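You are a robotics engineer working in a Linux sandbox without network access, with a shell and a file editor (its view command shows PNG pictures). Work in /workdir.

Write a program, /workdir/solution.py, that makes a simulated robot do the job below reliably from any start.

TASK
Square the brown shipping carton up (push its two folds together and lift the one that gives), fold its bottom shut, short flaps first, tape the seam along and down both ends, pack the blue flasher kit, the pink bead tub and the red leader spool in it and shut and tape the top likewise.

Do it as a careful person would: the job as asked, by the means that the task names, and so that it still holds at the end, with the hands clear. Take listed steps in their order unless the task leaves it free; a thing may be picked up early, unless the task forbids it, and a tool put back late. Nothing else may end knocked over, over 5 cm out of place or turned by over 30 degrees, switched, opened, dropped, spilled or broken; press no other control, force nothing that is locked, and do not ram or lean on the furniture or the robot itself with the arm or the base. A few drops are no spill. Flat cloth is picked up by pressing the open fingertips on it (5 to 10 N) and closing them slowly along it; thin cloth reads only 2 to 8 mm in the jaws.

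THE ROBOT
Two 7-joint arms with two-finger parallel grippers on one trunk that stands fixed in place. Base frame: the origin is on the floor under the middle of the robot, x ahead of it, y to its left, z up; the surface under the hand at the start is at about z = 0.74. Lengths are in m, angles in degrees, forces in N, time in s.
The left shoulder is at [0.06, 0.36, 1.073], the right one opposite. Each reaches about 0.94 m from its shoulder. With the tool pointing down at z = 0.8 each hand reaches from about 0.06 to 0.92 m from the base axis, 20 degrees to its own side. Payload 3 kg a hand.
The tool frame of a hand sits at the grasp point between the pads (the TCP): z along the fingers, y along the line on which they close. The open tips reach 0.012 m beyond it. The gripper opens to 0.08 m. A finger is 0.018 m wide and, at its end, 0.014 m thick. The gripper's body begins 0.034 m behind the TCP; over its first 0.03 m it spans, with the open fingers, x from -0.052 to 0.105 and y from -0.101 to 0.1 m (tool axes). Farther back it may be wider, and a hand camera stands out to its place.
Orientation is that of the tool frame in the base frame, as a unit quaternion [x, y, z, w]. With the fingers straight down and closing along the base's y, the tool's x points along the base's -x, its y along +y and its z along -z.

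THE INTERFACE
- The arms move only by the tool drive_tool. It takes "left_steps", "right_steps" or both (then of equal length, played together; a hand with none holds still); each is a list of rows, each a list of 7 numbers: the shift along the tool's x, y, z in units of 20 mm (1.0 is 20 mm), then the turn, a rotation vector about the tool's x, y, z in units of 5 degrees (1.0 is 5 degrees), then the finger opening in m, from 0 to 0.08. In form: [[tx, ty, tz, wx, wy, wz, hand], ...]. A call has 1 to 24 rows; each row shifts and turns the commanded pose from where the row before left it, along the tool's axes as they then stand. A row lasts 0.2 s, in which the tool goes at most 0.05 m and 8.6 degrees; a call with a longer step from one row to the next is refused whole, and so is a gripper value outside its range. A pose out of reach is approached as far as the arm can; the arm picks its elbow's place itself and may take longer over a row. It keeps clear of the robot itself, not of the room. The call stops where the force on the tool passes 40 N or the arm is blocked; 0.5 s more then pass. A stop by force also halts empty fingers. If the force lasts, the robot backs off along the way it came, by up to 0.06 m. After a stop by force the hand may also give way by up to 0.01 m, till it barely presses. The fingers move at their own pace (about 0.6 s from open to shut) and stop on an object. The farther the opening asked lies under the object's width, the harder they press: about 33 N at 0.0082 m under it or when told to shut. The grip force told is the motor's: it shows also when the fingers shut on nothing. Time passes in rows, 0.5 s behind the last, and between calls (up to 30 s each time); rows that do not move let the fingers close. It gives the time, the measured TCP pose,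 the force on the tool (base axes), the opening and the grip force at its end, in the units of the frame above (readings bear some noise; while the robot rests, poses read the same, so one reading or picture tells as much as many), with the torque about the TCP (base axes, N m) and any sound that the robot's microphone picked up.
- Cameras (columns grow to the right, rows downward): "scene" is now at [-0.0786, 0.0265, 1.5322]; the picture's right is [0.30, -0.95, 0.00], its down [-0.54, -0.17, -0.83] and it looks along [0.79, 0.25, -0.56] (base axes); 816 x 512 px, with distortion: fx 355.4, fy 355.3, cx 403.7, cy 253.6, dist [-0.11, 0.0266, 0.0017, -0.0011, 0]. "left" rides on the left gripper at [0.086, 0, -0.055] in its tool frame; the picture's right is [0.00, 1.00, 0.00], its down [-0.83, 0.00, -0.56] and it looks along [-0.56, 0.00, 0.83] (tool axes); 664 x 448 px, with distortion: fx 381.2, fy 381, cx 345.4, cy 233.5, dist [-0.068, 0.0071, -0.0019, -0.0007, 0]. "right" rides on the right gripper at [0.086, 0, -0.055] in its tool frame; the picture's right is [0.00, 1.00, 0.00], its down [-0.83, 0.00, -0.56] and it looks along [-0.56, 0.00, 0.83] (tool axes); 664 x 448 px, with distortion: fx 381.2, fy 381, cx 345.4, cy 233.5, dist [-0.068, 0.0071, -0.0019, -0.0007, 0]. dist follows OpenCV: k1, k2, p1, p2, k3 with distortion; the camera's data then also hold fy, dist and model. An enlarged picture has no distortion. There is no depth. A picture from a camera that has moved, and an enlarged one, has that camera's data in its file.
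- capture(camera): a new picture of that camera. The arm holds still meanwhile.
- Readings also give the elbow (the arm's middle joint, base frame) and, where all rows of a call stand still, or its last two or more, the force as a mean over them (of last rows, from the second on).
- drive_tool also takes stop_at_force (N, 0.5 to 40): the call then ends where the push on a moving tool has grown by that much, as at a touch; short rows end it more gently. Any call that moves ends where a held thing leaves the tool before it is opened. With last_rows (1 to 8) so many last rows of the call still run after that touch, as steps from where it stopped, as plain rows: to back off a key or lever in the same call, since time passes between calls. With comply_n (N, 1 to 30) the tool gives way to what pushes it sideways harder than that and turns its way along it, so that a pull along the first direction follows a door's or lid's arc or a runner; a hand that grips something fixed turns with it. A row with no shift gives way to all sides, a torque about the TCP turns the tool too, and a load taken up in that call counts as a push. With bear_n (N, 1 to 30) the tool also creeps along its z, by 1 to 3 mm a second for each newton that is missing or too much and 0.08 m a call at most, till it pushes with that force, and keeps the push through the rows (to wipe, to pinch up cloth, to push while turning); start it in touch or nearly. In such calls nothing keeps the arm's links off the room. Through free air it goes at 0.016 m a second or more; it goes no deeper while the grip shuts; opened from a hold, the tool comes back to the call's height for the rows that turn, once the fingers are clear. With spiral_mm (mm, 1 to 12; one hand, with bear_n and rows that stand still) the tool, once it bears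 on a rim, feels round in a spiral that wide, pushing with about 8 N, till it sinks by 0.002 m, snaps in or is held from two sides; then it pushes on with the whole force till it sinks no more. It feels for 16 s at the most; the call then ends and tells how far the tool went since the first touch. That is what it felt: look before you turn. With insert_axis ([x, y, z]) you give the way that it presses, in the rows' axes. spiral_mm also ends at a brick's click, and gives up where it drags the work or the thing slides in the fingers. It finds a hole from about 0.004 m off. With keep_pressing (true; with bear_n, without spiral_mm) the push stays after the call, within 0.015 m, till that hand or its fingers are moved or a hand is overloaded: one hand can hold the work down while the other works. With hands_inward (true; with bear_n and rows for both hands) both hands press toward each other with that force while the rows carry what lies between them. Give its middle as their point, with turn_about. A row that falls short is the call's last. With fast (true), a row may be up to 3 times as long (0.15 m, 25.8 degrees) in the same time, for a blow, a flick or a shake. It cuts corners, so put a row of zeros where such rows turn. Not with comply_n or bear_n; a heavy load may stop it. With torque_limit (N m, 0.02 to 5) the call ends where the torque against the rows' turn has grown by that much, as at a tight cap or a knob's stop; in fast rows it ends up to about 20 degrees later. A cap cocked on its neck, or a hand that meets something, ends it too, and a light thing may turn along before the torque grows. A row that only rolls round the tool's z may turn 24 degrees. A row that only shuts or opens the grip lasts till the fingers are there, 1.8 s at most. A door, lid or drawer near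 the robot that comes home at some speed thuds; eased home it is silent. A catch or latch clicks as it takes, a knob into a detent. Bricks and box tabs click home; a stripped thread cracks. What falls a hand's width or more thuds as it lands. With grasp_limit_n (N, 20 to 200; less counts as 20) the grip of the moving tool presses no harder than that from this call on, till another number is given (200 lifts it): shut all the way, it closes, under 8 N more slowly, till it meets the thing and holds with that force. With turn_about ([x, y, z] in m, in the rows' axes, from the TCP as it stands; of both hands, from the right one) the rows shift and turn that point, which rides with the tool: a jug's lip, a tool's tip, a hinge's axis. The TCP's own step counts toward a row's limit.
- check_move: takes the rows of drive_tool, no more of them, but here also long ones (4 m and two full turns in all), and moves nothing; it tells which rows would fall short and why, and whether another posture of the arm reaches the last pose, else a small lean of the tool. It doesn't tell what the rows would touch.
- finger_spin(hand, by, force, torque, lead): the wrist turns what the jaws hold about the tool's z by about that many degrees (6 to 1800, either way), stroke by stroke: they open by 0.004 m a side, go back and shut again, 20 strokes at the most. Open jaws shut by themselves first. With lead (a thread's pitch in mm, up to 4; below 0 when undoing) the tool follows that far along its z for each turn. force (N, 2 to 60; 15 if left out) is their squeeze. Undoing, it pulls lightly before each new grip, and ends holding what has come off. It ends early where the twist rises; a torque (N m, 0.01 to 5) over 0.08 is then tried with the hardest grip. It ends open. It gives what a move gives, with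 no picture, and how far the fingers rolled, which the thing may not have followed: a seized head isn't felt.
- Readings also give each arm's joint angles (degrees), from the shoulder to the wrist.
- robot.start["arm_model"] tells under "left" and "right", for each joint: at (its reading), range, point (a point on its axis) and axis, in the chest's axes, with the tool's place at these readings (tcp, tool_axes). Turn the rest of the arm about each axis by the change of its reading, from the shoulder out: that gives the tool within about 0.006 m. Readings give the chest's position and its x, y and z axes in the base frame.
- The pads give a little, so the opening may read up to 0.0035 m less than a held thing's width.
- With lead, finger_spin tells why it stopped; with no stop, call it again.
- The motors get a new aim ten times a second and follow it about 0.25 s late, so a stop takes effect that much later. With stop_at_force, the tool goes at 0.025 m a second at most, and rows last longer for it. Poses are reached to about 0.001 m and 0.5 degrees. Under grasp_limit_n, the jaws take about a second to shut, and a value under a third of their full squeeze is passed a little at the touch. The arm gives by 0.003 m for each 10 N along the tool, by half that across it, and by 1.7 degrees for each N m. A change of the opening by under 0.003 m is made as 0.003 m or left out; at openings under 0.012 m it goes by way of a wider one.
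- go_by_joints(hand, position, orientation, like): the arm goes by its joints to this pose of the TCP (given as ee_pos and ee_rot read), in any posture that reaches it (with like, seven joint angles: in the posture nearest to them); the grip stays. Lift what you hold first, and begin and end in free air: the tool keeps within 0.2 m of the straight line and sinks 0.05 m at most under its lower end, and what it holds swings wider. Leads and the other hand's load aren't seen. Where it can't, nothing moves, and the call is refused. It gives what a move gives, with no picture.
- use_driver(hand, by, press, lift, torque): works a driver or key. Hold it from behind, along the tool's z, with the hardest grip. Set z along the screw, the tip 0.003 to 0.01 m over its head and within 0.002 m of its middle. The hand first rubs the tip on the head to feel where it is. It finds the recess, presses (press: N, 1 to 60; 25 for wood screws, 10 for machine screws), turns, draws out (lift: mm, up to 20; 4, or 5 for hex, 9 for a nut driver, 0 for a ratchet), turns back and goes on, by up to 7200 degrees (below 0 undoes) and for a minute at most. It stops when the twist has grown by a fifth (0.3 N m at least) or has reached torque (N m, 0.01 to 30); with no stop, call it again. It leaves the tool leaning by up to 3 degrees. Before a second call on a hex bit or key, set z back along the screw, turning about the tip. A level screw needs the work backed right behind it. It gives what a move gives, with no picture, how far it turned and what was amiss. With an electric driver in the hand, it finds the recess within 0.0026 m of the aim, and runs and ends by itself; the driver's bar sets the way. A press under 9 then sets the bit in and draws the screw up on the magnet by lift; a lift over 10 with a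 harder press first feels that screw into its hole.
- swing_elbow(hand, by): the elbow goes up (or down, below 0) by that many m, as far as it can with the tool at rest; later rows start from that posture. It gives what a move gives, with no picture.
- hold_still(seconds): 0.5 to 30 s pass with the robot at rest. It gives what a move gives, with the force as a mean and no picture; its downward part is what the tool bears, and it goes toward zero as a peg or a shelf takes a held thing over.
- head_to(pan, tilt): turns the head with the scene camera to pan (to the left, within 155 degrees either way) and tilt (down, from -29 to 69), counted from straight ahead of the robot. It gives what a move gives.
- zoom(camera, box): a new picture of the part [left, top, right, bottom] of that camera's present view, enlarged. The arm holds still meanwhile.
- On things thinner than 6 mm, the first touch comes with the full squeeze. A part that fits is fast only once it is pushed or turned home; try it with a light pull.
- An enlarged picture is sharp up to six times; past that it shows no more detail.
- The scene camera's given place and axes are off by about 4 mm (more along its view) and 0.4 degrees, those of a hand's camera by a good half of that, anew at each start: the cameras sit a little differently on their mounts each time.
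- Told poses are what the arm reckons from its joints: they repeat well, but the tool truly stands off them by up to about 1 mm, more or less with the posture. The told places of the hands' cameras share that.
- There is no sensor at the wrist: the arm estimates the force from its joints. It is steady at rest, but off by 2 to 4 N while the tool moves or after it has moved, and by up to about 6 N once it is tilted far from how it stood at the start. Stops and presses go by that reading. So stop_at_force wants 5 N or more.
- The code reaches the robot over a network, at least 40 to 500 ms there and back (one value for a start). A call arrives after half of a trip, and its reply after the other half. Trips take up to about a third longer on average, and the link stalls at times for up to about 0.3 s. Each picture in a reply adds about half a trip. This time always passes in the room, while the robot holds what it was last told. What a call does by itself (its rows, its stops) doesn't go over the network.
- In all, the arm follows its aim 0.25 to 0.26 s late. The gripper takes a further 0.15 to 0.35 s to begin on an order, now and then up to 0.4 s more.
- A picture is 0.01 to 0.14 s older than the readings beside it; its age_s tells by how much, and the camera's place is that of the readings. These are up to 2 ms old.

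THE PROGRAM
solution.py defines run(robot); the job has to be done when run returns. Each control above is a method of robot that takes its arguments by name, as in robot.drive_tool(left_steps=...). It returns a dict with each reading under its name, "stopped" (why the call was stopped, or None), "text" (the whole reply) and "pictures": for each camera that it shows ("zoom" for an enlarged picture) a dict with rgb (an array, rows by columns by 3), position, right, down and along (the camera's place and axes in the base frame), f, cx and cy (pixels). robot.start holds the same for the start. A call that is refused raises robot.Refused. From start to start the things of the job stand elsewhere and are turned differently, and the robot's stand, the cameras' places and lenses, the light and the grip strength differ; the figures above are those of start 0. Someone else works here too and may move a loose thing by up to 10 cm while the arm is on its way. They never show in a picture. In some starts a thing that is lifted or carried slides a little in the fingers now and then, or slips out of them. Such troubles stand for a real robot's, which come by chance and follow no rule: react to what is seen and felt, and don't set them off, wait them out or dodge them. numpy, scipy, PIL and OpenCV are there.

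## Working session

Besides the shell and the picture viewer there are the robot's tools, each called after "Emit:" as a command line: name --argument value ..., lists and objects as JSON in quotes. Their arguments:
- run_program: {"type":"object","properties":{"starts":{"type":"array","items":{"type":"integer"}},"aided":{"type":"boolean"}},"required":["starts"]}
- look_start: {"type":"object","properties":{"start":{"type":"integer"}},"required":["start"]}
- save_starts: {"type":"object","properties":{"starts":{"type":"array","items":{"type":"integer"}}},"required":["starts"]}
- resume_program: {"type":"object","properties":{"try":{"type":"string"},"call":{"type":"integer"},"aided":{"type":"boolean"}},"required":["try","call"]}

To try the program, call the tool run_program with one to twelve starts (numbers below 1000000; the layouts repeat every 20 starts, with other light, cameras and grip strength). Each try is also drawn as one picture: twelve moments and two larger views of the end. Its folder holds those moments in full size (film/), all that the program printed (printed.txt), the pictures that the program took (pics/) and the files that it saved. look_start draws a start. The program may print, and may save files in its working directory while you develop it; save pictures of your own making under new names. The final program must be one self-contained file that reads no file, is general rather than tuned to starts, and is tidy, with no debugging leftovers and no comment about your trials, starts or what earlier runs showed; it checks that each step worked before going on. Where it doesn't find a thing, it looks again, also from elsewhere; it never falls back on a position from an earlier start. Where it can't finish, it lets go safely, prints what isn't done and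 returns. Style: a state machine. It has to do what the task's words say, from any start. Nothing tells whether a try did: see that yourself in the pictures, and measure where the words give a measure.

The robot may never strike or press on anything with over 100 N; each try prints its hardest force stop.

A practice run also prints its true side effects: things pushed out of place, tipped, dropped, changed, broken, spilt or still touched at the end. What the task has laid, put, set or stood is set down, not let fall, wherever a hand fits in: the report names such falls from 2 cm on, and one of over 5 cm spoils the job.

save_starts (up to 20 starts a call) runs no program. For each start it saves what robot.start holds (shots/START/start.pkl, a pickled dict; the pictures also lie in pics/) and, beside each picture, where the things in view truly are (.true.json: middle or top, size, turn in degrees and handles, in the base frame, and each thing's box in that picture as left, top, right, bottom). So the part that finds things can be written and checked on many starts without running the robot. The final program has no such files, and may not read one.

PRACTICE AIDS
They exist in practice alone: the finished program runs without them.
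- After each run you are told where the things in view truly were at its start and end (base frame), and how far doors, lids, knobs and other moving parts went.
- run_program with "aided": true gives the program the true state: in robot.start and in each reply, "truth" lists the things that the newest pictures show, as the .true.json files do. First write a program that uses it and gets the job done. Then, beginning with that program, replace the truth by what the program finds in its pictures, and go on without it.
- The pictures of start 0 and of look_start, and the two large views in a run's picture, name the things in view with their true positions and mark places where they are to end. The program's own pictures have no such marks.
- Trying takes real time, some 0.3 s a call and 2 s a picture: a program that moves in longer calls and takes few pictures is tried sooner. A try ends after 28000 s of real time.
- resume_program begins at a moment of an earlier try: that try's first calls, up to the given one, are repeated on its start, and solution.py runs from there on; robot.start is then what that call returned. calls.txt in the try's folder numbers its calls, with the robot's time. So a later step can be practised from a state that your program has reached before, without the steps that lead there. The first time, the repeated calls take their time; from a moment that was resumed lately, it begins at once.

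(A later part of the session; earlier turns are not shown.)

```bash
cd /workdir; for r in 022 023 024 025; do echo "== $r"; sed -n '/^def run/,$p' runs/${r}_start0/solution.py; cut -c1-150 runs/${r}_start0/printed.txt | tail -12; head -1 runs/${r}_start0/calls.txt; done
```

```text
== 022
def run(robot):
    g = Rig(robot)
    g.show('free',True)
    O,u,w=frame(g)
    th=g.thing('brown shipping carton left wall')['now']
    h=0.11
    C=O+h*Z-u*h*cos(th)/sin(th)
    A=-30
    both=lambda C,u,a,half: dict(left=clamp(C,u,1,a,half,55),right=clamp(C,u,-1,a,half,55))
    g.go(**both(C+0.1*Z,u,A,0.135))
    g.go(**both(C,u,A,0.13)); g.show('pre')
    for half in (0.116,0.114,0.112,0.110):
        g.go(**both(C,u,A,half),step=0.002); g.show(half)
    for z in (0.005,0.01,0.02,0.04):
        g.go(**both(C+z*Z,u,A,half),step=0.005); g.show(z)
    g.call('hold_still',seconds=3); g.show('held')
    g.call('zoom',camera='scene',box=[330,130,630,330])
    g.call('head_to',pan=150,tilt=0)
[1] free: FL [ 0.2  0.5 -0.6] FR [ 0.6  0.7 -2.1] | C[0.598, -0.161, 0.742] y-85 t0 bbf=0 btf=0 bw=97 fbf=0 ftf=0 lbf=0 ltf=0 lw=83 rbf=-0 rtf=-0 rw=8
[3] pre: FL [1.7 0.2 0.6] FR [ 1.  -1.1 -0.3] | C[0.598, -0.161, 0.742] y-85 t0 bbf=0 btf=0 bw=97 fbf=0 ftf=0 lbf=0 ltf=0 lw=83 rbf=-0 rtf=-0 rw=83
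[4] 0.116: FL [1.8 1.8 0.2] FR [ 0.1 -2.9 -1.2] | C[0.598, -0.161, 0.742] y-85 t0 bbf=0 btf=0 bw=98 fbf=0 ftf=0 lbf=0 ltf=0 lw=82 rbf=-0 rtf=-0 rw=82
[5] 0.114: FL [1.5 2.7 0.3] FR [ 2.  -2.5 -0.2] | C[0.605, -0.162, 0.742] y-89 t0 bbf=0 btf=0 bw=97 fbf=0 ftf=0 lbf=0 ltf=0 lw=83 rbf=-0 rtf=-0 rw=83
[6] 0.112: FL [1.9 5.6 1. ] FR [ 2.2 -5.6 -0.6] | C[0.604, -0.162, 0.742] y-89 t0 bbf=0 btf=0 bw=97 fbf=0 ftf=0 lbf=0 ltf=0 lw=83 rbf=-0 rtf=-0 rw=83
[7] 0.11: FL [1.7 4.  1.2] FR [ 1.2 -3.2  0.2] | C[0.603, -0.162, 0.754] y-89 t7 bbf=0 btf=0 bw=104 fbf=0 ftf=0 lbf=0 ltf=0 lw=76 rbf=-0 rtf=-0 rw=76
[8] 0.005: FL [2.9 2.8 0.3] FR [ 1.4 -1.5 -0.2] | C[0.601, -0.159, 0.756] y-90 t8 bbf=0 btf=0 bw=107 fbf=0 ftf=0 lbf=0 ltf=0 lw=73 rbf=-0 rtf=-0 rw=73
[9] 0.01: FL [1.9 2.  1.3] FR [ 1.9 -2.7  0.5] | C[0.6, -0.157, 0.756] y-91 t8 bbf=0 btf=0 bw=108 fbf=0 ftf=0 lbf=0 ltf=0 lw=72 rbf=-0 rtf=-0 rw=72
[10] 0.02: FL [1.4 2.8 1.3] FR [ 0.1 -3.8 -1.4] | C[0.6, -0.153, 0.757] y-91 t8 bbf=0 btf=0 bw=109 fbf=0 ftf=0 lbf=0 ltf=0 lw=71 rbf=-0 rtf=-0 rw=71
[11] 0.04: FL [1.4 2.8 1.2] FR [ 1.4 -3.8 -0.3] | C[0.6, -0.153, 0.757] y-91 t8 bbf=0 btf=0 bw=108 fbf=0 ftf=0 lbf=0 ltf=0 lw=72 rbf=-0 rtf=-0 rw=72
[12] held: FL [1.4 2.8 1.1] FR [ 1.5 -3.7 -0.1] | C[0.6, -0.153, 0.757] y-91 t8 bbf=0 btf=0 bw=108 fbf=0 ftf=0 lbf=0 ltf=0 lw=72 rbf=-0 rtf=-0 rw=72
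1 1.5 s head_to
== 023
def run(robot):
    g = Rig(robot)
    g.show('s',True)
    def test(tag,R,pt,gap,d,du,dx,depth):
        c0=np.array(g.thing('brown shipping carton')['centre'])
        P=np.array([c0[0]+dx,c0[1]+du,TABLE+0.012])
        p=P-R@pt
        g.go(left=[(p+0.05*Z,R,gap),(p+0.006*Z,R)])
        g.call('hold_still',seconds=0.5); f0=g.force('left')
        g.go(left=(p-depth*Z,R),step=0.002); g.call('hold_still',seconds=0.5); f1=g.force('left')-f0
        z=(g.pose('left')[0]+g.pose('left')[1]@pt)[2]-TABLE
        g.go(left=(p-depth*Z+0.016*d,R),step=0.002); out=np.round(g.force('left')-f0,1)
        g.go(left=(p+0.05*Z+0.016*d,R))
        print('##',tag,'z %.4f'%z,np.round(f1,1),out,np.array(g.thing('brown shipping carton')['centre'])-c0)
    R=toolx(-Z*cos(38)-Y*sin(38),-Y); pt=np.array([-0.009,0,0.012])
    test('left wall hard',R,pt,0.05,Y,0.0,0,0.007)
    test('left wall soft',R,pt,0.05,-Y,0.0,0,0.0035)
    test('left wall x',R,pt,0.05,X,0.0,0,0.005)
    test('back wall soft',R,pt,0.05,Y,-0.08,0,0.001)
    test('back wall hard',R,pt,0.05,-Y,-0.08,0,0.005)
[1] s: FL [ 1.2  1.9 -1.2] FR [-1.9 -0.4 -1.2] | C[0.587, -0.047, 0.742] y-85 t0 bbf=0 bw=178
## left wall hard z 0.0113 [-5.5  1.7 16. ] [-2.9 -5.8 14.2] [0.001 0.013 0.   ]
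## left wall soft z 0.0113 [-1.3  0.2  8.1] [1.8 4.4 6.9] [ 0.001 -0.013  0.   ]
## left wall x z 0.0112 [-2.4  0.9 10.1] [-5.3 -0.6 11.2] [ 0.015 -0.001  0.   ]
## back wall soft z 0.0129 [-0.5  0.7  2.3] [ 0.3 -1.9  4.3] [0.    0.012 0.   ]
## back wall hard z 0.0129 [-2.7  1.8 11. ] [ 0.4  4.4 10.1] [ 0.002 -0.014  0.   ]
1 1.5 s head_to
== 024
def run(robot):
    g = Rig(robot)
    g.show('free',True)
    O,u,w=frame(g)
    th=g.thing('brown shipping carton left wall')['now']
    h=0.1
    C=O+h*Z-u*h*cos(th)/sin(th)
    A=0
    both=lambda C,u,a,half: dict(left=clamp(C,u,1,a,half,50),right=clamp(C,u,-1,a,half,50))
    g.go(**both(C+0.1*Z,u,A,0.135))
    g.go(**both(C,u,A,0.13)); g.show('pre')
    for half in (0.114,0.1125):
        g.go(**both(C,u,A,half),step=0.002); g.show(half)
    g.call('capture',camera='left'); g.call('capture',camera='right'); g.call('capture',camera='scene')
    g.go(**both(C+0.015*w,u,A,half),step=0.002); g.show('w+')
    g.go(**both(C,u,A,half),step=0.002); g.show('w0')
    g.rel('right',-0.01*Z,step=0.002); g.show('r down')
    g.rel('left',0.01*Z,step=0.002); g.show('l up')
    g.call('capture',camera='left'); g.call('capture',camera='right'); g.call('capture',camera='scene')
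    for h in ('left','right'): print(g.last[h+'_torque'])
[1] free: FL [ 0.2  0.5 -0.6] FR [ 0.6  0.7 -2.1] | C[0.598, -0.161, 0.742] y-85 t0 bbf=0 btf=0 bw=97 fbf=0 ftf=0 lbf=0 ltf=0 lw=83 rbf=-0 rtf=-0 rw=8
[3] pre: FL [1.7 2.2 2.2] FR [ 1.2 -0.4  0.2] | C[0.598, -0.161, 0.742] y-85 t0 bbf=0 btf=0 bw=97 fbf=0 ftf=0 lbf=0 ltf=0 lw=83 rbf=-0 rtf=-0 rw=83
[4] 0.114: FL [1.9 2.2 0.2] FR [ 0.7 -2.  -0.3] | C[0.598, -0.161, 0.742] y-85 t0 bbf=0 btf=0 bw=98 fbf=0 ftf=0 lbf=0 ltf=0 lw=82 rbf=-0 rtf=-0 rw=82
[5] 0.1125: FL [1.1 5.3 0.3] FR [ 1.1 -4.6 -0.7] | C[0.598, -0.161, 0.742] y-85 t0 bbf=0 btf=0 bw=98 fbf=0 ftf=0 lbf=0 ltf=0 lw=82 rbf=-0 rtf=-0 rw=82
[9] w+: FL [1.5 5.4 1. ] FR [ 0.6 -4.5 -1.7] | C[0.598, -0.161, 0.742] y-85 t0 bbf=0 btf=0 bw=98 fbf=0 ftf=0 lbf=0 ltf=0 lw=82 rbf=-0 rtf=-0 rw=82
[10] w0: FL [1.3 4.8 1.8] FR [ 0.7 -4.1 -1.1] | C[0.598, -0.16, 0.743] y-85 t1 bbf=0 btf=0 bw=99 fbf=0 ftf=0 lbf=0 ltf=0 lw=81 rbf=-0 rtf=-0 rw=81
[11] r down: FL [1.5 4.5 1.9] FR [ 0.4 -1.6  6.4] | C[0.598, -0.159, 0.742] y-85 t0 bbf=0 btf=0 bw=99 fbf=0 ftf=0 lbf=0 ltf=0 lw=81 rbf=-0 rtf=-0 rw=8
[12] l up: FL [1.  2.  0.5] FR [ 0.3 -1.6  5.6] | C[0.598, -0.159, 0.742] y-85 t0 bbf=0 btf=0 bw=99 fbf=0 ftf=0 lbf=0 ltf=0 lw=81 rbf=-0 rtf=-0 rw=81
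[-0.03, 0.12, -0.16]
[-0.65, 0.27, 0.32]
1 1.5 s head_to
== 025
def run(robot):
    g = Rig(robot)
    g.show('free',True)
    O,u,w=frame(g)
    def cen(h):
        O,u,w=frame(g)
        th=g.thing('brown shipping carton left wall')['now']
        return O+h*Z-u*h*cos(th)/sin(th),u,w
    C,u,w=cen(0.11)
    g.go(right=[clamp(C+0.1*Z,u,-1,0,0.135,50),clamp(C,u,-1,0,0.13,50)])
    g.go(right=clamp(C+0.08*u,u,-1,0,0.113,50),step=0.01)
    g.go(right=clamp(C+0.08*u,u,-1,0,0.13,50)); g.show('pushed',True)
    def test(tag,f):
        C,u,w=cen(0.1); c0=frame(g)[0]
        both=lambda C,half: dict(left=f(C,u,1,half),right=f(C,u,-1,half))
        g.go(**both(C+0.06*Z,0.15)); g.go(**both(C,0.13)); 
        g.go(**both(C,0.1127),step=0.003); fl,fr=g.force('left'),g.force('right')
        g.go(**both(C-0.015*w,0.1127),step=0.002)
        print('##',tag,fl,fr,frame(g)[0]-c0,g.thing('brown shipping carton')['yaw'],g.thing('brown shipping carton left wall')['now'])
        g.go(**both(C,0.14))
    test('t50',lambda C,u,s,half: clamp(C,u,s,0,half,50))
    test('t50 shut',lambda C,u,s,half: clamp(C,u,s,0,half,50,0.0))
    test('t62',lambda C,u,s,half: clamp(C,u,s,0,half,62))
    def yt(C,u,s,half,t=65):
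        n=u*s; R=tool(-n*sin(t)-Z*cos(t),u)
        return C+0.01*Z+n*half-R@np.array([0,-0.014*s,0.012]),R,0.0
    test('ytilt',yt)
[1] free: FL [ 0.2  0.5 -0.6] FR [ 0.6  0.7 -2.1] | C[0.598, -0.161, 0.742] y-85 t0 bbf=0 btf=0 bw=97 fbf=0 ftf=0 lbf=0 ltf=0 lw=83 rbf=-0 rtf=-0 rw=8
[5] pushed: FL [1.5 0.3 0.2] FR [-0.5  0.3  0. ] | C[0.591, -0.082, 0.742] y-85 t0 bbf=0 btf=0 bw=97 fbf=0 ftf=0 ltf=0 lw=83 rbf=-0 rtf=-0 rw=83
## t50 [1.5 4.  2. ] [-0.2 -3.7 -1.2] [0. 0. 0.] -85.0 82.0
## t50 shut [-0.3  4.5  1.1] [ 0.  -2.6 -1.1] [0. 0. 0.] -85.0 81.7
  off: right [0.0023 0.0009 0.0088] 3.3 [-1.9, 31.8, -0.6, 116.4, 67.1, 67.4, -146.3]
## t62 [1.9 5.1 1.9] [-0.9 -0.6  7.3] [0.    0.001 0.   ] -85.0 80.4
## ytilt [1.6 3.3 1.8] [ 0.3 -2.   0.6] [-0.016 -0.001  0.   ] -85.0 80.3
1 1.5 s head_to
```

```bash
cd /workdir; for r in 015 016 017 018 019 020; do echo "== $r $(grep -c . runs/${r}_start0/calls.txt) $(grep -c 'nest(' runs/${r}_start0/solution.py)"; done; for r in 016 017 018; do echo "== $r"; sed -n '/^def run/,$p' runs/${r}_start0/solution.py; cut -c1-125 runs/${r}_start0/printed.txt | sed 's/bbf=0 btf=0//; s/fbf=0 ftf=0 lbf=0 ltf=0//' | tail -16; done
```

```text
== 015 38 6
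== 016 32 2
== 017 49 2
== 018 54 3
== 019 52 1
== 020 44 1
== 016
def run(robot):
    g = Rig(robot)
    g.rel('left',0.12*Z+0.15*u); g.show('left gone',True)
    O,u,w=frame(g)
    for b in range(115,50,-5):
        g.go(right=nest(O,u,b,-0.004,0,25)); g.show(b)
    g.rel('right',0.1*Z); g.show('free',True)
Traceback (most recent call last):
  File "solution.py", line 162, in run
    g.rel('left',0.12*Z+0.15*u); g.show('left gone',True)
                             ^
UnboundLocalError: cannot access local variable 'u' where it is not associated with a value
== 017
def run(robot):
    g = Rig(robot)
    g.rel('left',0.12*Z+0.15*Y); g.show('left gone',True)
    O,u,w=frame(g)
    for b in range(115,50,-5):
        g.go(right=nest(O,u,b,-0.004,0,25)); g.show(b)
    g.rel('right',0.1*Z); g.show('free',True)
[2] left gone: FL [ 1.7  0.5 -1.3] FR [-1.1  0.9  1.5] | C[0.598, -0.165, 0.742] y-85 t0  bw=58 fbf=0 lbf=0 ltf=0 
[3] 115: FL [ 1.3  1.  -0.9] FR [ 0.3  1.8 -1. ] | C[0.598, -0.159, 0.742] y-85 t0  bw=67 fbf=0 lbf=0 ltf=0 lw=113
[4] 110: FL [ 1.4  1.  -0.9] FR [-1.6 -1.1  0.1] | C[0.598, -0.158, 0.742] y-85 t0  bw=72 fbf=0 lbf=0 ltf=0 lw=108
[5] 105: FL [ 1.2  1.  -0.7] FR [-0.4  1.   0.1] | C[0.598, -0.155, 0.742] y-85 t0  bw=78 fbf=0 lbf=0 ltf=0 lw=102
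[6] 100: FL [ 1.   0.8 -0.5] FR [-0.1 -0.6 -0.7] | C[0.597, -0.151, 0.742] y-85 t0  bw=85 fbf=0 lbf=0 ltf=0 lw=95 
[7] 95: FL [ 1.1  0.9 -0.4] FR [-0.7 -0.1  0.2] | C[0.597, -0.151, 0.742] y-85 t0  bw=90 fbf=0 lbf=0 ltf=0 lw=90 r
[8] 90: FL [ 1.1  0.9 -0.4] FR [-0.6 -0.7 -1.5] | C[0.597, -0.15, 0.742] y-85 t0  bw=96 fbf=0 lbf=0 ltf=0 lw=84 rb
[9] 85: FL [ 1.1  0.9 -0.4] FR [-0.3 -0.3 -1.2] | C[0.597, -0.149, 0.742] y-85 t0  bw=101 fbf=0 lbf=0 ltf=0 lw=79 
[10] 80: FL [ 1.1  1.  -0.3] FR [ 0.  -0.5 -1.1] | C[0.597, -0.149, 0.742] y-85 t0  bw=106 fbf=0 lbf=0 ltf=0 lw=74
[11] 75: FL [ 1.3  1.1 -0.2] FR [ 0.6  0.8 -0.7] | C[0.597, -0.149, 0.742] y-85 t0  bw=110 fbf=0 lbf=0 ltf=0 lw=70
[12] 70: FL [ 1.4  1.  -0.5] FR [-0.7 -0.1  0.6] | C[0.597, -0.149, 0.742] y-85 t0  bw=110 fbf=0 lbf=0 ltf=0 lw=70
[13] 65: FL [ 1.7  1.1 -0.6] FR [ 0.6 -0.9  0.9] | C[0.597, -0.149, 0.742] y-85 t0  bw=113 fbf=0 lbf=0 ltf=0 lw=67
[14] 60: FL [ 1.7  1.5 -1. ] FR [-2.7 -1.4  2.7] | C[0.597, -0.148, 0.742] y-85 t0  bw=118 fbf=0 lbf=0 ltf=0 lw=62
[15] 55: FL [ 1.3  1.4 -0.7] FR [ 0.  -1.4  1.7] | C[0.597, -0.147, 0.742] y-85 t0  bw=124 fbf=0 lbf=0 ltf=0 lw=56
[17] free: FL [ 1.4  2.3 -0.6] FR [-2.  -0.6 -1.6] | C[0.597, -0.147, 0.742] y-85 t0  bw=124 fbf=0 lbf=0 ltf=0 lw=
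== 018
def run(robot):
    g = Rig(robot)
    g.rel('left',0.12*Z+0.15*Y); g.show('left gone',True)
    O,u,w=frame(g)
    g.go(right=[nest(O,u,b,0.001,0,25) for b in (126,130,133,135)]); g.show('135')
    g.go(right=[nest(O,u,b,-0.003,0,25) for b in np.linspace(135,88,12)]); g.show('88')
    g.rel('right',0.01*Z-0.02*u);g.rel('right',0.08*Z-0.02*u); g.show('free',True)
    O,u,w=frame(g)
    th=g.thing('brown shipping carton left wall')['now']
    h=0.085
    C=O+h*Z-u*h*cos(th)/sin(th)
    both=lambda C,u,a,half: dict(left=clamp(C,u,1,a,half),right=clamp(C,u,-1,a,half))
    g.go(**both(C+0.1*Z,u,15,0.135))
    g.go(**both(C,u,15,0.13))
    for half in (0.116,0.113,0.111,0.110):
        g.go(**both(C,u,15,half),step=0.003); g.show(half)
    g.go(**both(C+0.1*Z,u,15,half),step=0.01); g.show('lifted',True)
    C1=np.array([0.5,-0.08,C[2]+0.1])
    ks=np.linspace(0,1,22)[1:]
    yaw=-45-math.degrees(math.atan2(-u[0],u[1]))
    P=[both(C+0.1*Z+(C1-C-0.1*Z)*k,rot(Z,yaw*k)@u,15-90*k,half) for k in ks]
    g.go(left=[p['left'] for p in P],right=[p['right'] for p in P]); g.show('turned',True); brief(g)
    u=rot(Z,yaw)@u
    C1[2]=TABLE+0.128
    g.go(**both(C1,u,-75,half),step=0.01); g.show('down')
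    g.go(**both(C1,u,-75,0.135),step=0.005); g.show('rel',True); brief(g)
    g.go(**both(C1+0.15*Z,u,-30,0.2)); g.show('away',True)
    back wall [0.525, -0.128, 0.885] None None [-1.0, 0.06, -0.03] [0.518, -0.238, 0.883]
    left wall [0.536, 0.012, 0.815] None None [-1.0, 0.06, -0.03] [0.532, -0.018, 0.883]
    right wall [0.521, -0.211, 0.814] None None [-1.0, 0.06, -0.03] [0.525, -0.18, 0.745]
  off: left [ 0.0016 -0.0048  0.0532] 21.4 [8.0, 79.4, 43.3, 31.3, 7.6, 123.5, -59.4]
  off: right [ 0.0278 -0.0246  0.0475] 14.7 [3.0, 7.1, -3.8, 148.6, 78.2, 74.5, -85.4]
[18] down: FL [ 2.2 -1.2 -1.9] FR [ 2.  -0.8  3. ] | C[0.535, -0.055, 0.743] y-94 t1 bbf=3 btf=1 bw=120 fbf=1 lbf=0 ltf=0 lw=
  off: left [-0.0121 -0.0135  0.0536] 21.5 [9.3, 81.9, 43.9, 25.4, 6.6, 126.6, -59.3]
  off: right [ 0.037  -0.0183  0.0472] 14.6 [2.0, 6.2, -4.7, 150.0, 76.7, 75.2, -86.1]
[20] rel: FL [ 2.  -2.8 -1.8] FR [ 0.8 -0.1 -0.1] | C[0.534, -0.055, 0.742] y-94 t0 bbf=2 btf=1 bw=122 fbf=1 lbf=0 ltf=0 lw=5
     [0.534, -0.055, 0.742] -94.0 0 None None
    left wall [0.54, 0.017, 0.808] None None [-1.0, 0.08, 0.0] [0.537, -0.024, 0.871]
    back wall [0.528, -0.134, 0.873] None None [-1.0, 0.08, 0.0] [0.52, -0.244, 0.871]
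    right wall [0.523, -0.206, 0.806] None None [-1.0, 0.08, 0.0] [0.526, -0.165, 0.743]
  off: left [-0.0613  0.0207  0.046 ] 21.4 [-37.1, 41.2, 67.3, 94.5, 6.1, 82.5, -92.5]
  off: right [ 0.0164 -0.003   0.0428] 14.8 [1.0, -53.3, 5.6, 172.3, 61.2, 53.9, -74.9]
[22] away: FL [ 1.8 -0.7  0.5] FR [-1.6  1.6 -1. ] | C[0.534, -0.055, 0.742] y-94 t0 bbf=2 btf=1 bw=122 fbf=1 lbf=0 ltf=0 lw=
```

```bash
cd /workdir; for r in 014 015; do echo "== $r"; sed -n '/^def run/,$p' runs/${r}_start0/solution.py; cut -c1-150 runs/${r}_start0/printed.txt | sed -E 's/ [bflr][bt]f=-?0//g' | tail -14; done; grep -n "^def nest" -A9 runs/015_start0/solution.py; head -4 runs/018_start0/printed.txt | sed -E 's/ [bflr][bt]f=-?0//g'; cat runs/013_start0/printed.txt | head -9 | cut -c1-130
```

```text
== 014
def run(robot):
    g = Rig(robot)
    g.show('a',True)
    O,u,w=frame(g)
    th=25
    tt=lambda b: np.interp(b,[25,60],[14,25])
    p,R,_=nest(O,u,th,0,0,14)
    g.go(right=[(p+0.07*Z-0.006*u,R,0.04),(p+0.01*Z-0.006*u,R)],turn=8)
    g.go(right=(p-0.006*u,R),step=0.003)
    g.show('pre',True)
    g.go(right=[nest(O,u,b,0,0,tt(b)) for b in np.linspace(th,62,10)])
    g.show('n62')
    g.go(right=nest(O,u,62,0.003,0,25)); g.show('press',True)
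    g.rel('left',0.12*Z+0.08*u); g.show('left gone')
    th=62
    for tgt in (90,105,120,135,150):
        g.go(right=[nest(O,u,b,0.003,0,25) for b in np.linspace(th,tgt,10)[1:]])
        g.show(f'n{tgt}',tgt==135)
        th=tgt-50
        g.go(right=[nest(O,u,b,-0.004,0,25) for b in np.linspace(tgt,th,10)])
        g.show('rel')
[5] n62: FL [ 0.4  3.8 -0.1] FR [ 0.8 -3.2  1.3] | C[0.587, -0.052, 0.743] y-85 t1 bw=116 lw=64 rw=6
  off: right [ 0.0002 -0.0016  0.0053] 0.5 [18.1, 18.9, -7.9, 124.4, 43.4, 42.7, -28.4]
[7] press: FL [0.1 4.3 0.5] FR [-1.1 -5.4  6.6] | C[0.587, -0.052, 0.743] y-85 t1 bw=116 lw=64 rw=64
[8] left gone: FL [ 0.4  0.8 -0.6] FR [-1.1 -0.1 -2.1] | C[0.582, 0.007, 0.76] y-83 t10 bw=159 fbf=1 lw=21 
[9] n90: FL [-0.1  0.8 -0.8] FR [-0.9  0.1 -0.8] | C[0.582, 0.007, 0.76] y-83 t10 bw=159 fbf=1 lw=21 rw=21
[10] rel: FL [ 0.1  1.1 -0.3] FR [-0.3 -0.1 -1.4] | C[0.582, 0.007, 0.76] y-83 t10 bw=159 fbf=1 lw=21 rw=21
[11] n105: FL [ 0.3  1.3 -0.3] FR [-0.1 -0.8 -2.2] | C[0.582, 0.007, 0.76] y-83 t10 bw=159 fbf=1 lw=21 rw=2
[12] rel: FL [ 0.2  1.3 -0.2] FR [-1.1  0.9 -0.3] | C[0.582, 0.007, 0.76] y-83 t10 bw=159 fbf=1 lw=21 rw=21
[13] n120: FL [0.3 1.9 0.3] FR [-0.8 -0.9 -1.2] | C[0.582, 0.007, 0.76] y-83 t10 bw=159 fbf=1 lw=21 rw=21
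[14] rel: FL [0.3 1.9 0.4] FR [-0.5  0.  -1. ] | C[0.582, 0.007, 0.76] y-83 t10 bw=159 fbf=1 lw=21 rw=21
[16] n135: FL [0.2 1.6 0.2] FR [ 0.   1.1 -1.1] | C[0.582, 0.007, 0.76] y-83 t10 bw=159 fbf=1 lw=21 rw=21
[17] rel: FL [0.  1.5 0.2] FR [-2.   0.1 -1.4] | C[0.582, 0.007, 0.76] y-83 t10 bw=159 fbf=1 lw=21 rw=21
[18] n150: FL [-0.2  1.   0.4] FR [-0.8  0.8 -0.8] | C[0.583, 0.009, 0.76] y-83 t10 bw=163 fbf=1 lw=17 rw=1
[19] rel: FL [ 0.5  0.6 -0.1] FR [ 0.   0.3 -1.6] | C[0.583, 0.009, 0.76] y-83 t10 bw=163 fbf=1 lw=17 rw=17
== 015
def run(robot):
    g = Rig(robot)
    g.show('a',True)
    O,u,w=frame(g)
    tip = np.array([-0.009,0,0.012]); heel=np.array([0.009,0,0.012])
    def L(O,t):
        R = toolx(-Z*cos(t)-u*sin(t), u)
        return (O + (0.11+0.018*cos(t)+0.0)*u - R@heel, R, 0.04)
    print(np.array([u,w,Z])@(g.pose('left')[0]+g.pose('left')[1]@tip-O))
    g.go(left=[L(O-0.11*k*u,18) for k in np.linspace(0,1,8)],right=[nest(O-0.11*k*u,u,62,0,0,25) for k in np.linspace(0,1,8)])
    O=O-0.11*u
    g.show('shifted',True)
    g.go(left=[L(O,t) for t in np.linspace(18,33,6)],right=[nest(O,u,b,0,0,25) for b in np.linspace(62,82,6)])
    g.show('n82',True)
    g.go(right=nest(O,u,82,0.002,0,25)); g.show('press')
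    g.rel('left',0.12*Z+0.08*u); g.show('left gone')
    th=82
    for tgt in (90,105,120,135,150):
        g.go(right=[nest(O,u,b,0.002,0,25) for b in np.linspace(th,tgt,10)[1:]])
        g.show(f'n{tgt}',tgt==135)
        if tgt<120: th=tgt; continue
        th=80
        g.go(right=[nest(O,u,b,0.001,0,25) for b in np.linspace(tgt,th,10)])
        g.show('rel')
[5] n82: FL [ 1.   3.3 -0.9] FR [-0.9 -1.2 -0.3] | C[0.597, -0.158, 0.743] y-85 t0 bw=117 lw=63 rw=6
  off: right [ 0.0013 -0.003   0.0038] 0.5 [13.0, 17.1, -10.4, 124.1, 39.5, 46.9, -31.2]
[6] press: FL [ 1.3 12.1 -0.1] FR [ 1.4 -6.4  6.2] | C[0.599, -0.169, 0.742] y-85 t0 bw=96 lw=84 rw=
[7] left gone: FL [0.4 0.6 1.2] FR [ 0.6 -2.2  7.1] | C[0.598, -0.169, 0.742] y-85 t0 bw=94 lw=86 rw
[8] n90: FL [0.2 0.6 0.9] FR [ 0.2 -0.7  3.4] | C[0.598, -0.169, 0.742] y-85 t0 bw=86 lw=94 rw=94
[9] n105: FL [0.2 0.7 0.9] FR [ 0.4 -1.5  2.7] | C[0.598, -0.167, 0.742] y-85 t0 bw=72 lw=108 rw=108
[10] n120: FL [0.2 0.7 0.9] FR [-1.8  0.1  3. ] | C[0.597, -0.165, 0.742] y-85 t0 bw=58 lw=122 rw=12
[11] rel: FL [0.2 0.7 0.8] FR [-2.4 -2.5  6.7] | C[0.598, -0.164, 0.742] y-85 t0 bw=94 lw=86 rw=86
[13] n135: FL [0.9 0.5 1. ] FR [-0.3 -2.7  7.7] | C[0.599, -0.163, 0.742] y-85 t0 bw=45 lw=135 rw=13
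[14] rel: FL [0.2 1.4 2.7] FR [-1.4 -0.5 -0.5] | C[0.599, -0.162, 0.753] y-85 t6 bw=56 lw=124 rw=124
  stopped: stopped in row 9 (right hand): the force on the tool passed its limit at 48 N (the readings are from after the stop); the commanded pose is
[15] n150: FL [0.9 1.7 0.9] FR [-0.1 -1.6  4.3] | C[0.601, -0.157, 0.742] y-85 t0 bw=45 lw=135 rw=13
  stopped: stopped in row 3 (right hand): the force on the tool passed its limit at 48 N (the readings are from after the stop); the commanded pose is
[16] rel: FL [1.1 2.2 0.5] FR [ 0.1 -1.   4.2] | C[0.602, -0.156, 0.742] y-85 t0 bw=45 lw=135 rw=135
153:def nest(O,u,th,press,push=0,t=30,gap=0.04):
154-    zt=-Z*cos(t)+u*sin(t); R=tool(zt,u); m=R[:,1]
155-    K=O+(-0.112-0.15*cos(th))*u+(0.006+0.15*sin(th))*Z
156-    d=gap*sin(t)
157-    A=K-d*Z+u*d*min(math.tan(math.radians(t)),cos(th)/sin(th))
158-    s=-u*cos(th)+Z*sin(th); n=u*sin(th)+Z*cos(th)
159-    return (A-0.012*zt+m*gap/2-press*s+push*n,R,gap)
160-def run(robot):
161-    g = Rig(robot)
162-    g.show('a',True)
[2] left gone: FL [ 1.7  0.5 -1.3] FR [-1.1  0.9  1.5] | C[0.598, -0.165, 0.742] y-85 t0 bw=58 lw=122 rw=122
[3] 135: FL [ 1.4  0.6 -1.4] FR [-1.7  0.2  5.4] | C[0.599, -0.167, 0.742] y-85 t0 bw=45 lw=135 rw=135
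[4] 88: FL [ 1.1  1.  -1.4] FR [ 0.5 -0.3 -0.9] | C[0.598, -0.161, 0.742] y-85 t0 bw=93 lw=87 rw=87
[7] free: FL [ 0.5  0.8 -1.5] FR [ 1.2 -0.3 -2.7] | C[0.598, -0.161, 0.742] y-85 t0 bw=97 lw=83 rw=83
[1] a: FL [0.3 7.6 1.7] FR [ 0.5 -7.3 -2.1] | C[0.588, -0.055, 0.742] y-85 t0 bbf=0 btf=0 bw=107 fbf=0 ftf=0 lbf=0 ltf=0 lw=73 rbf
[2] h: FL [0.4 7.5 1.7] FR [ 0.4 -7.2 -2.1] | C[0.588, -0.055, 0.742] y-85 t0 bbf=0 btf=0 bw=107 fbf=0 ftf=0 lbf=0 ltf=0 lw=73 rbf
[3] h: FL [0.4 7.4 1.8] FR [ 0.4 -7.1 -2.1] | C[0.588, -0.055, 0.742] y-85 t0 bbf=0 btf=0 bw=107 fbf=0 ftf=0 lbf=0 ltf=0 lw=73 rbf
[4] h: FL [0.5 7.2 1.7] FR [ 0.4 -7.  -2.2] | C[0.588, -0.056, 0.742] y-85 t0 bbf=0 btf=0 bw=106 fbf=0 ftf=0 lbf=0 ltf=0 lw=74 rbf
[5] h: FL [0.7 6.7 2. ] FR [ 0.4 -6.8 -2.2] | C[0.588, -0.056, 0.742] y-85 t0 bbf=0 btf=0 bw=106 fbf=0 ftf=0 lbf=0 ltf=0 lw=74 rbf
[6] h: FL [1.  5.6 2.3] FR [ 0.5 -6.1 -2.2] | C[0.588, -0.057, 0.742] y-85 t0 bbf=0 btf=0 bw=106 fbf=0 ftf=0 lbf=0 ltf=0 lw=74 rbf
[8] 68: FL [ 1.2  2.4 -0.4] FR [-1.7 -0.8 -2.1] | C[0.587, -0.054, 0.742] y-85 t0 bbf=0 btf=0 bw=111 fbf=0 ftf=0 lbf=0 ltf=0 lw=69
[10] 63: FL [ 0.9  2.9 -0.3] FR [-0.9 -1.1 -0.3] | C[0.587, -0.054, 0.742] y-85 t0 bbf=0 btf=0 bw=117 fbf=0 ftf=0 lbf=0 ltf=0 lw=6
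[12] 58: FL [ 1.1  2.7 -0.2] FR [-1.  -0.8 -1.3] | C[0.587, -0.054, 0.743] y-85 t0 bbf=0 btf=0 bw=122 fbf=0 ftf=0 lbf=0 ltf=0 lw=5
```

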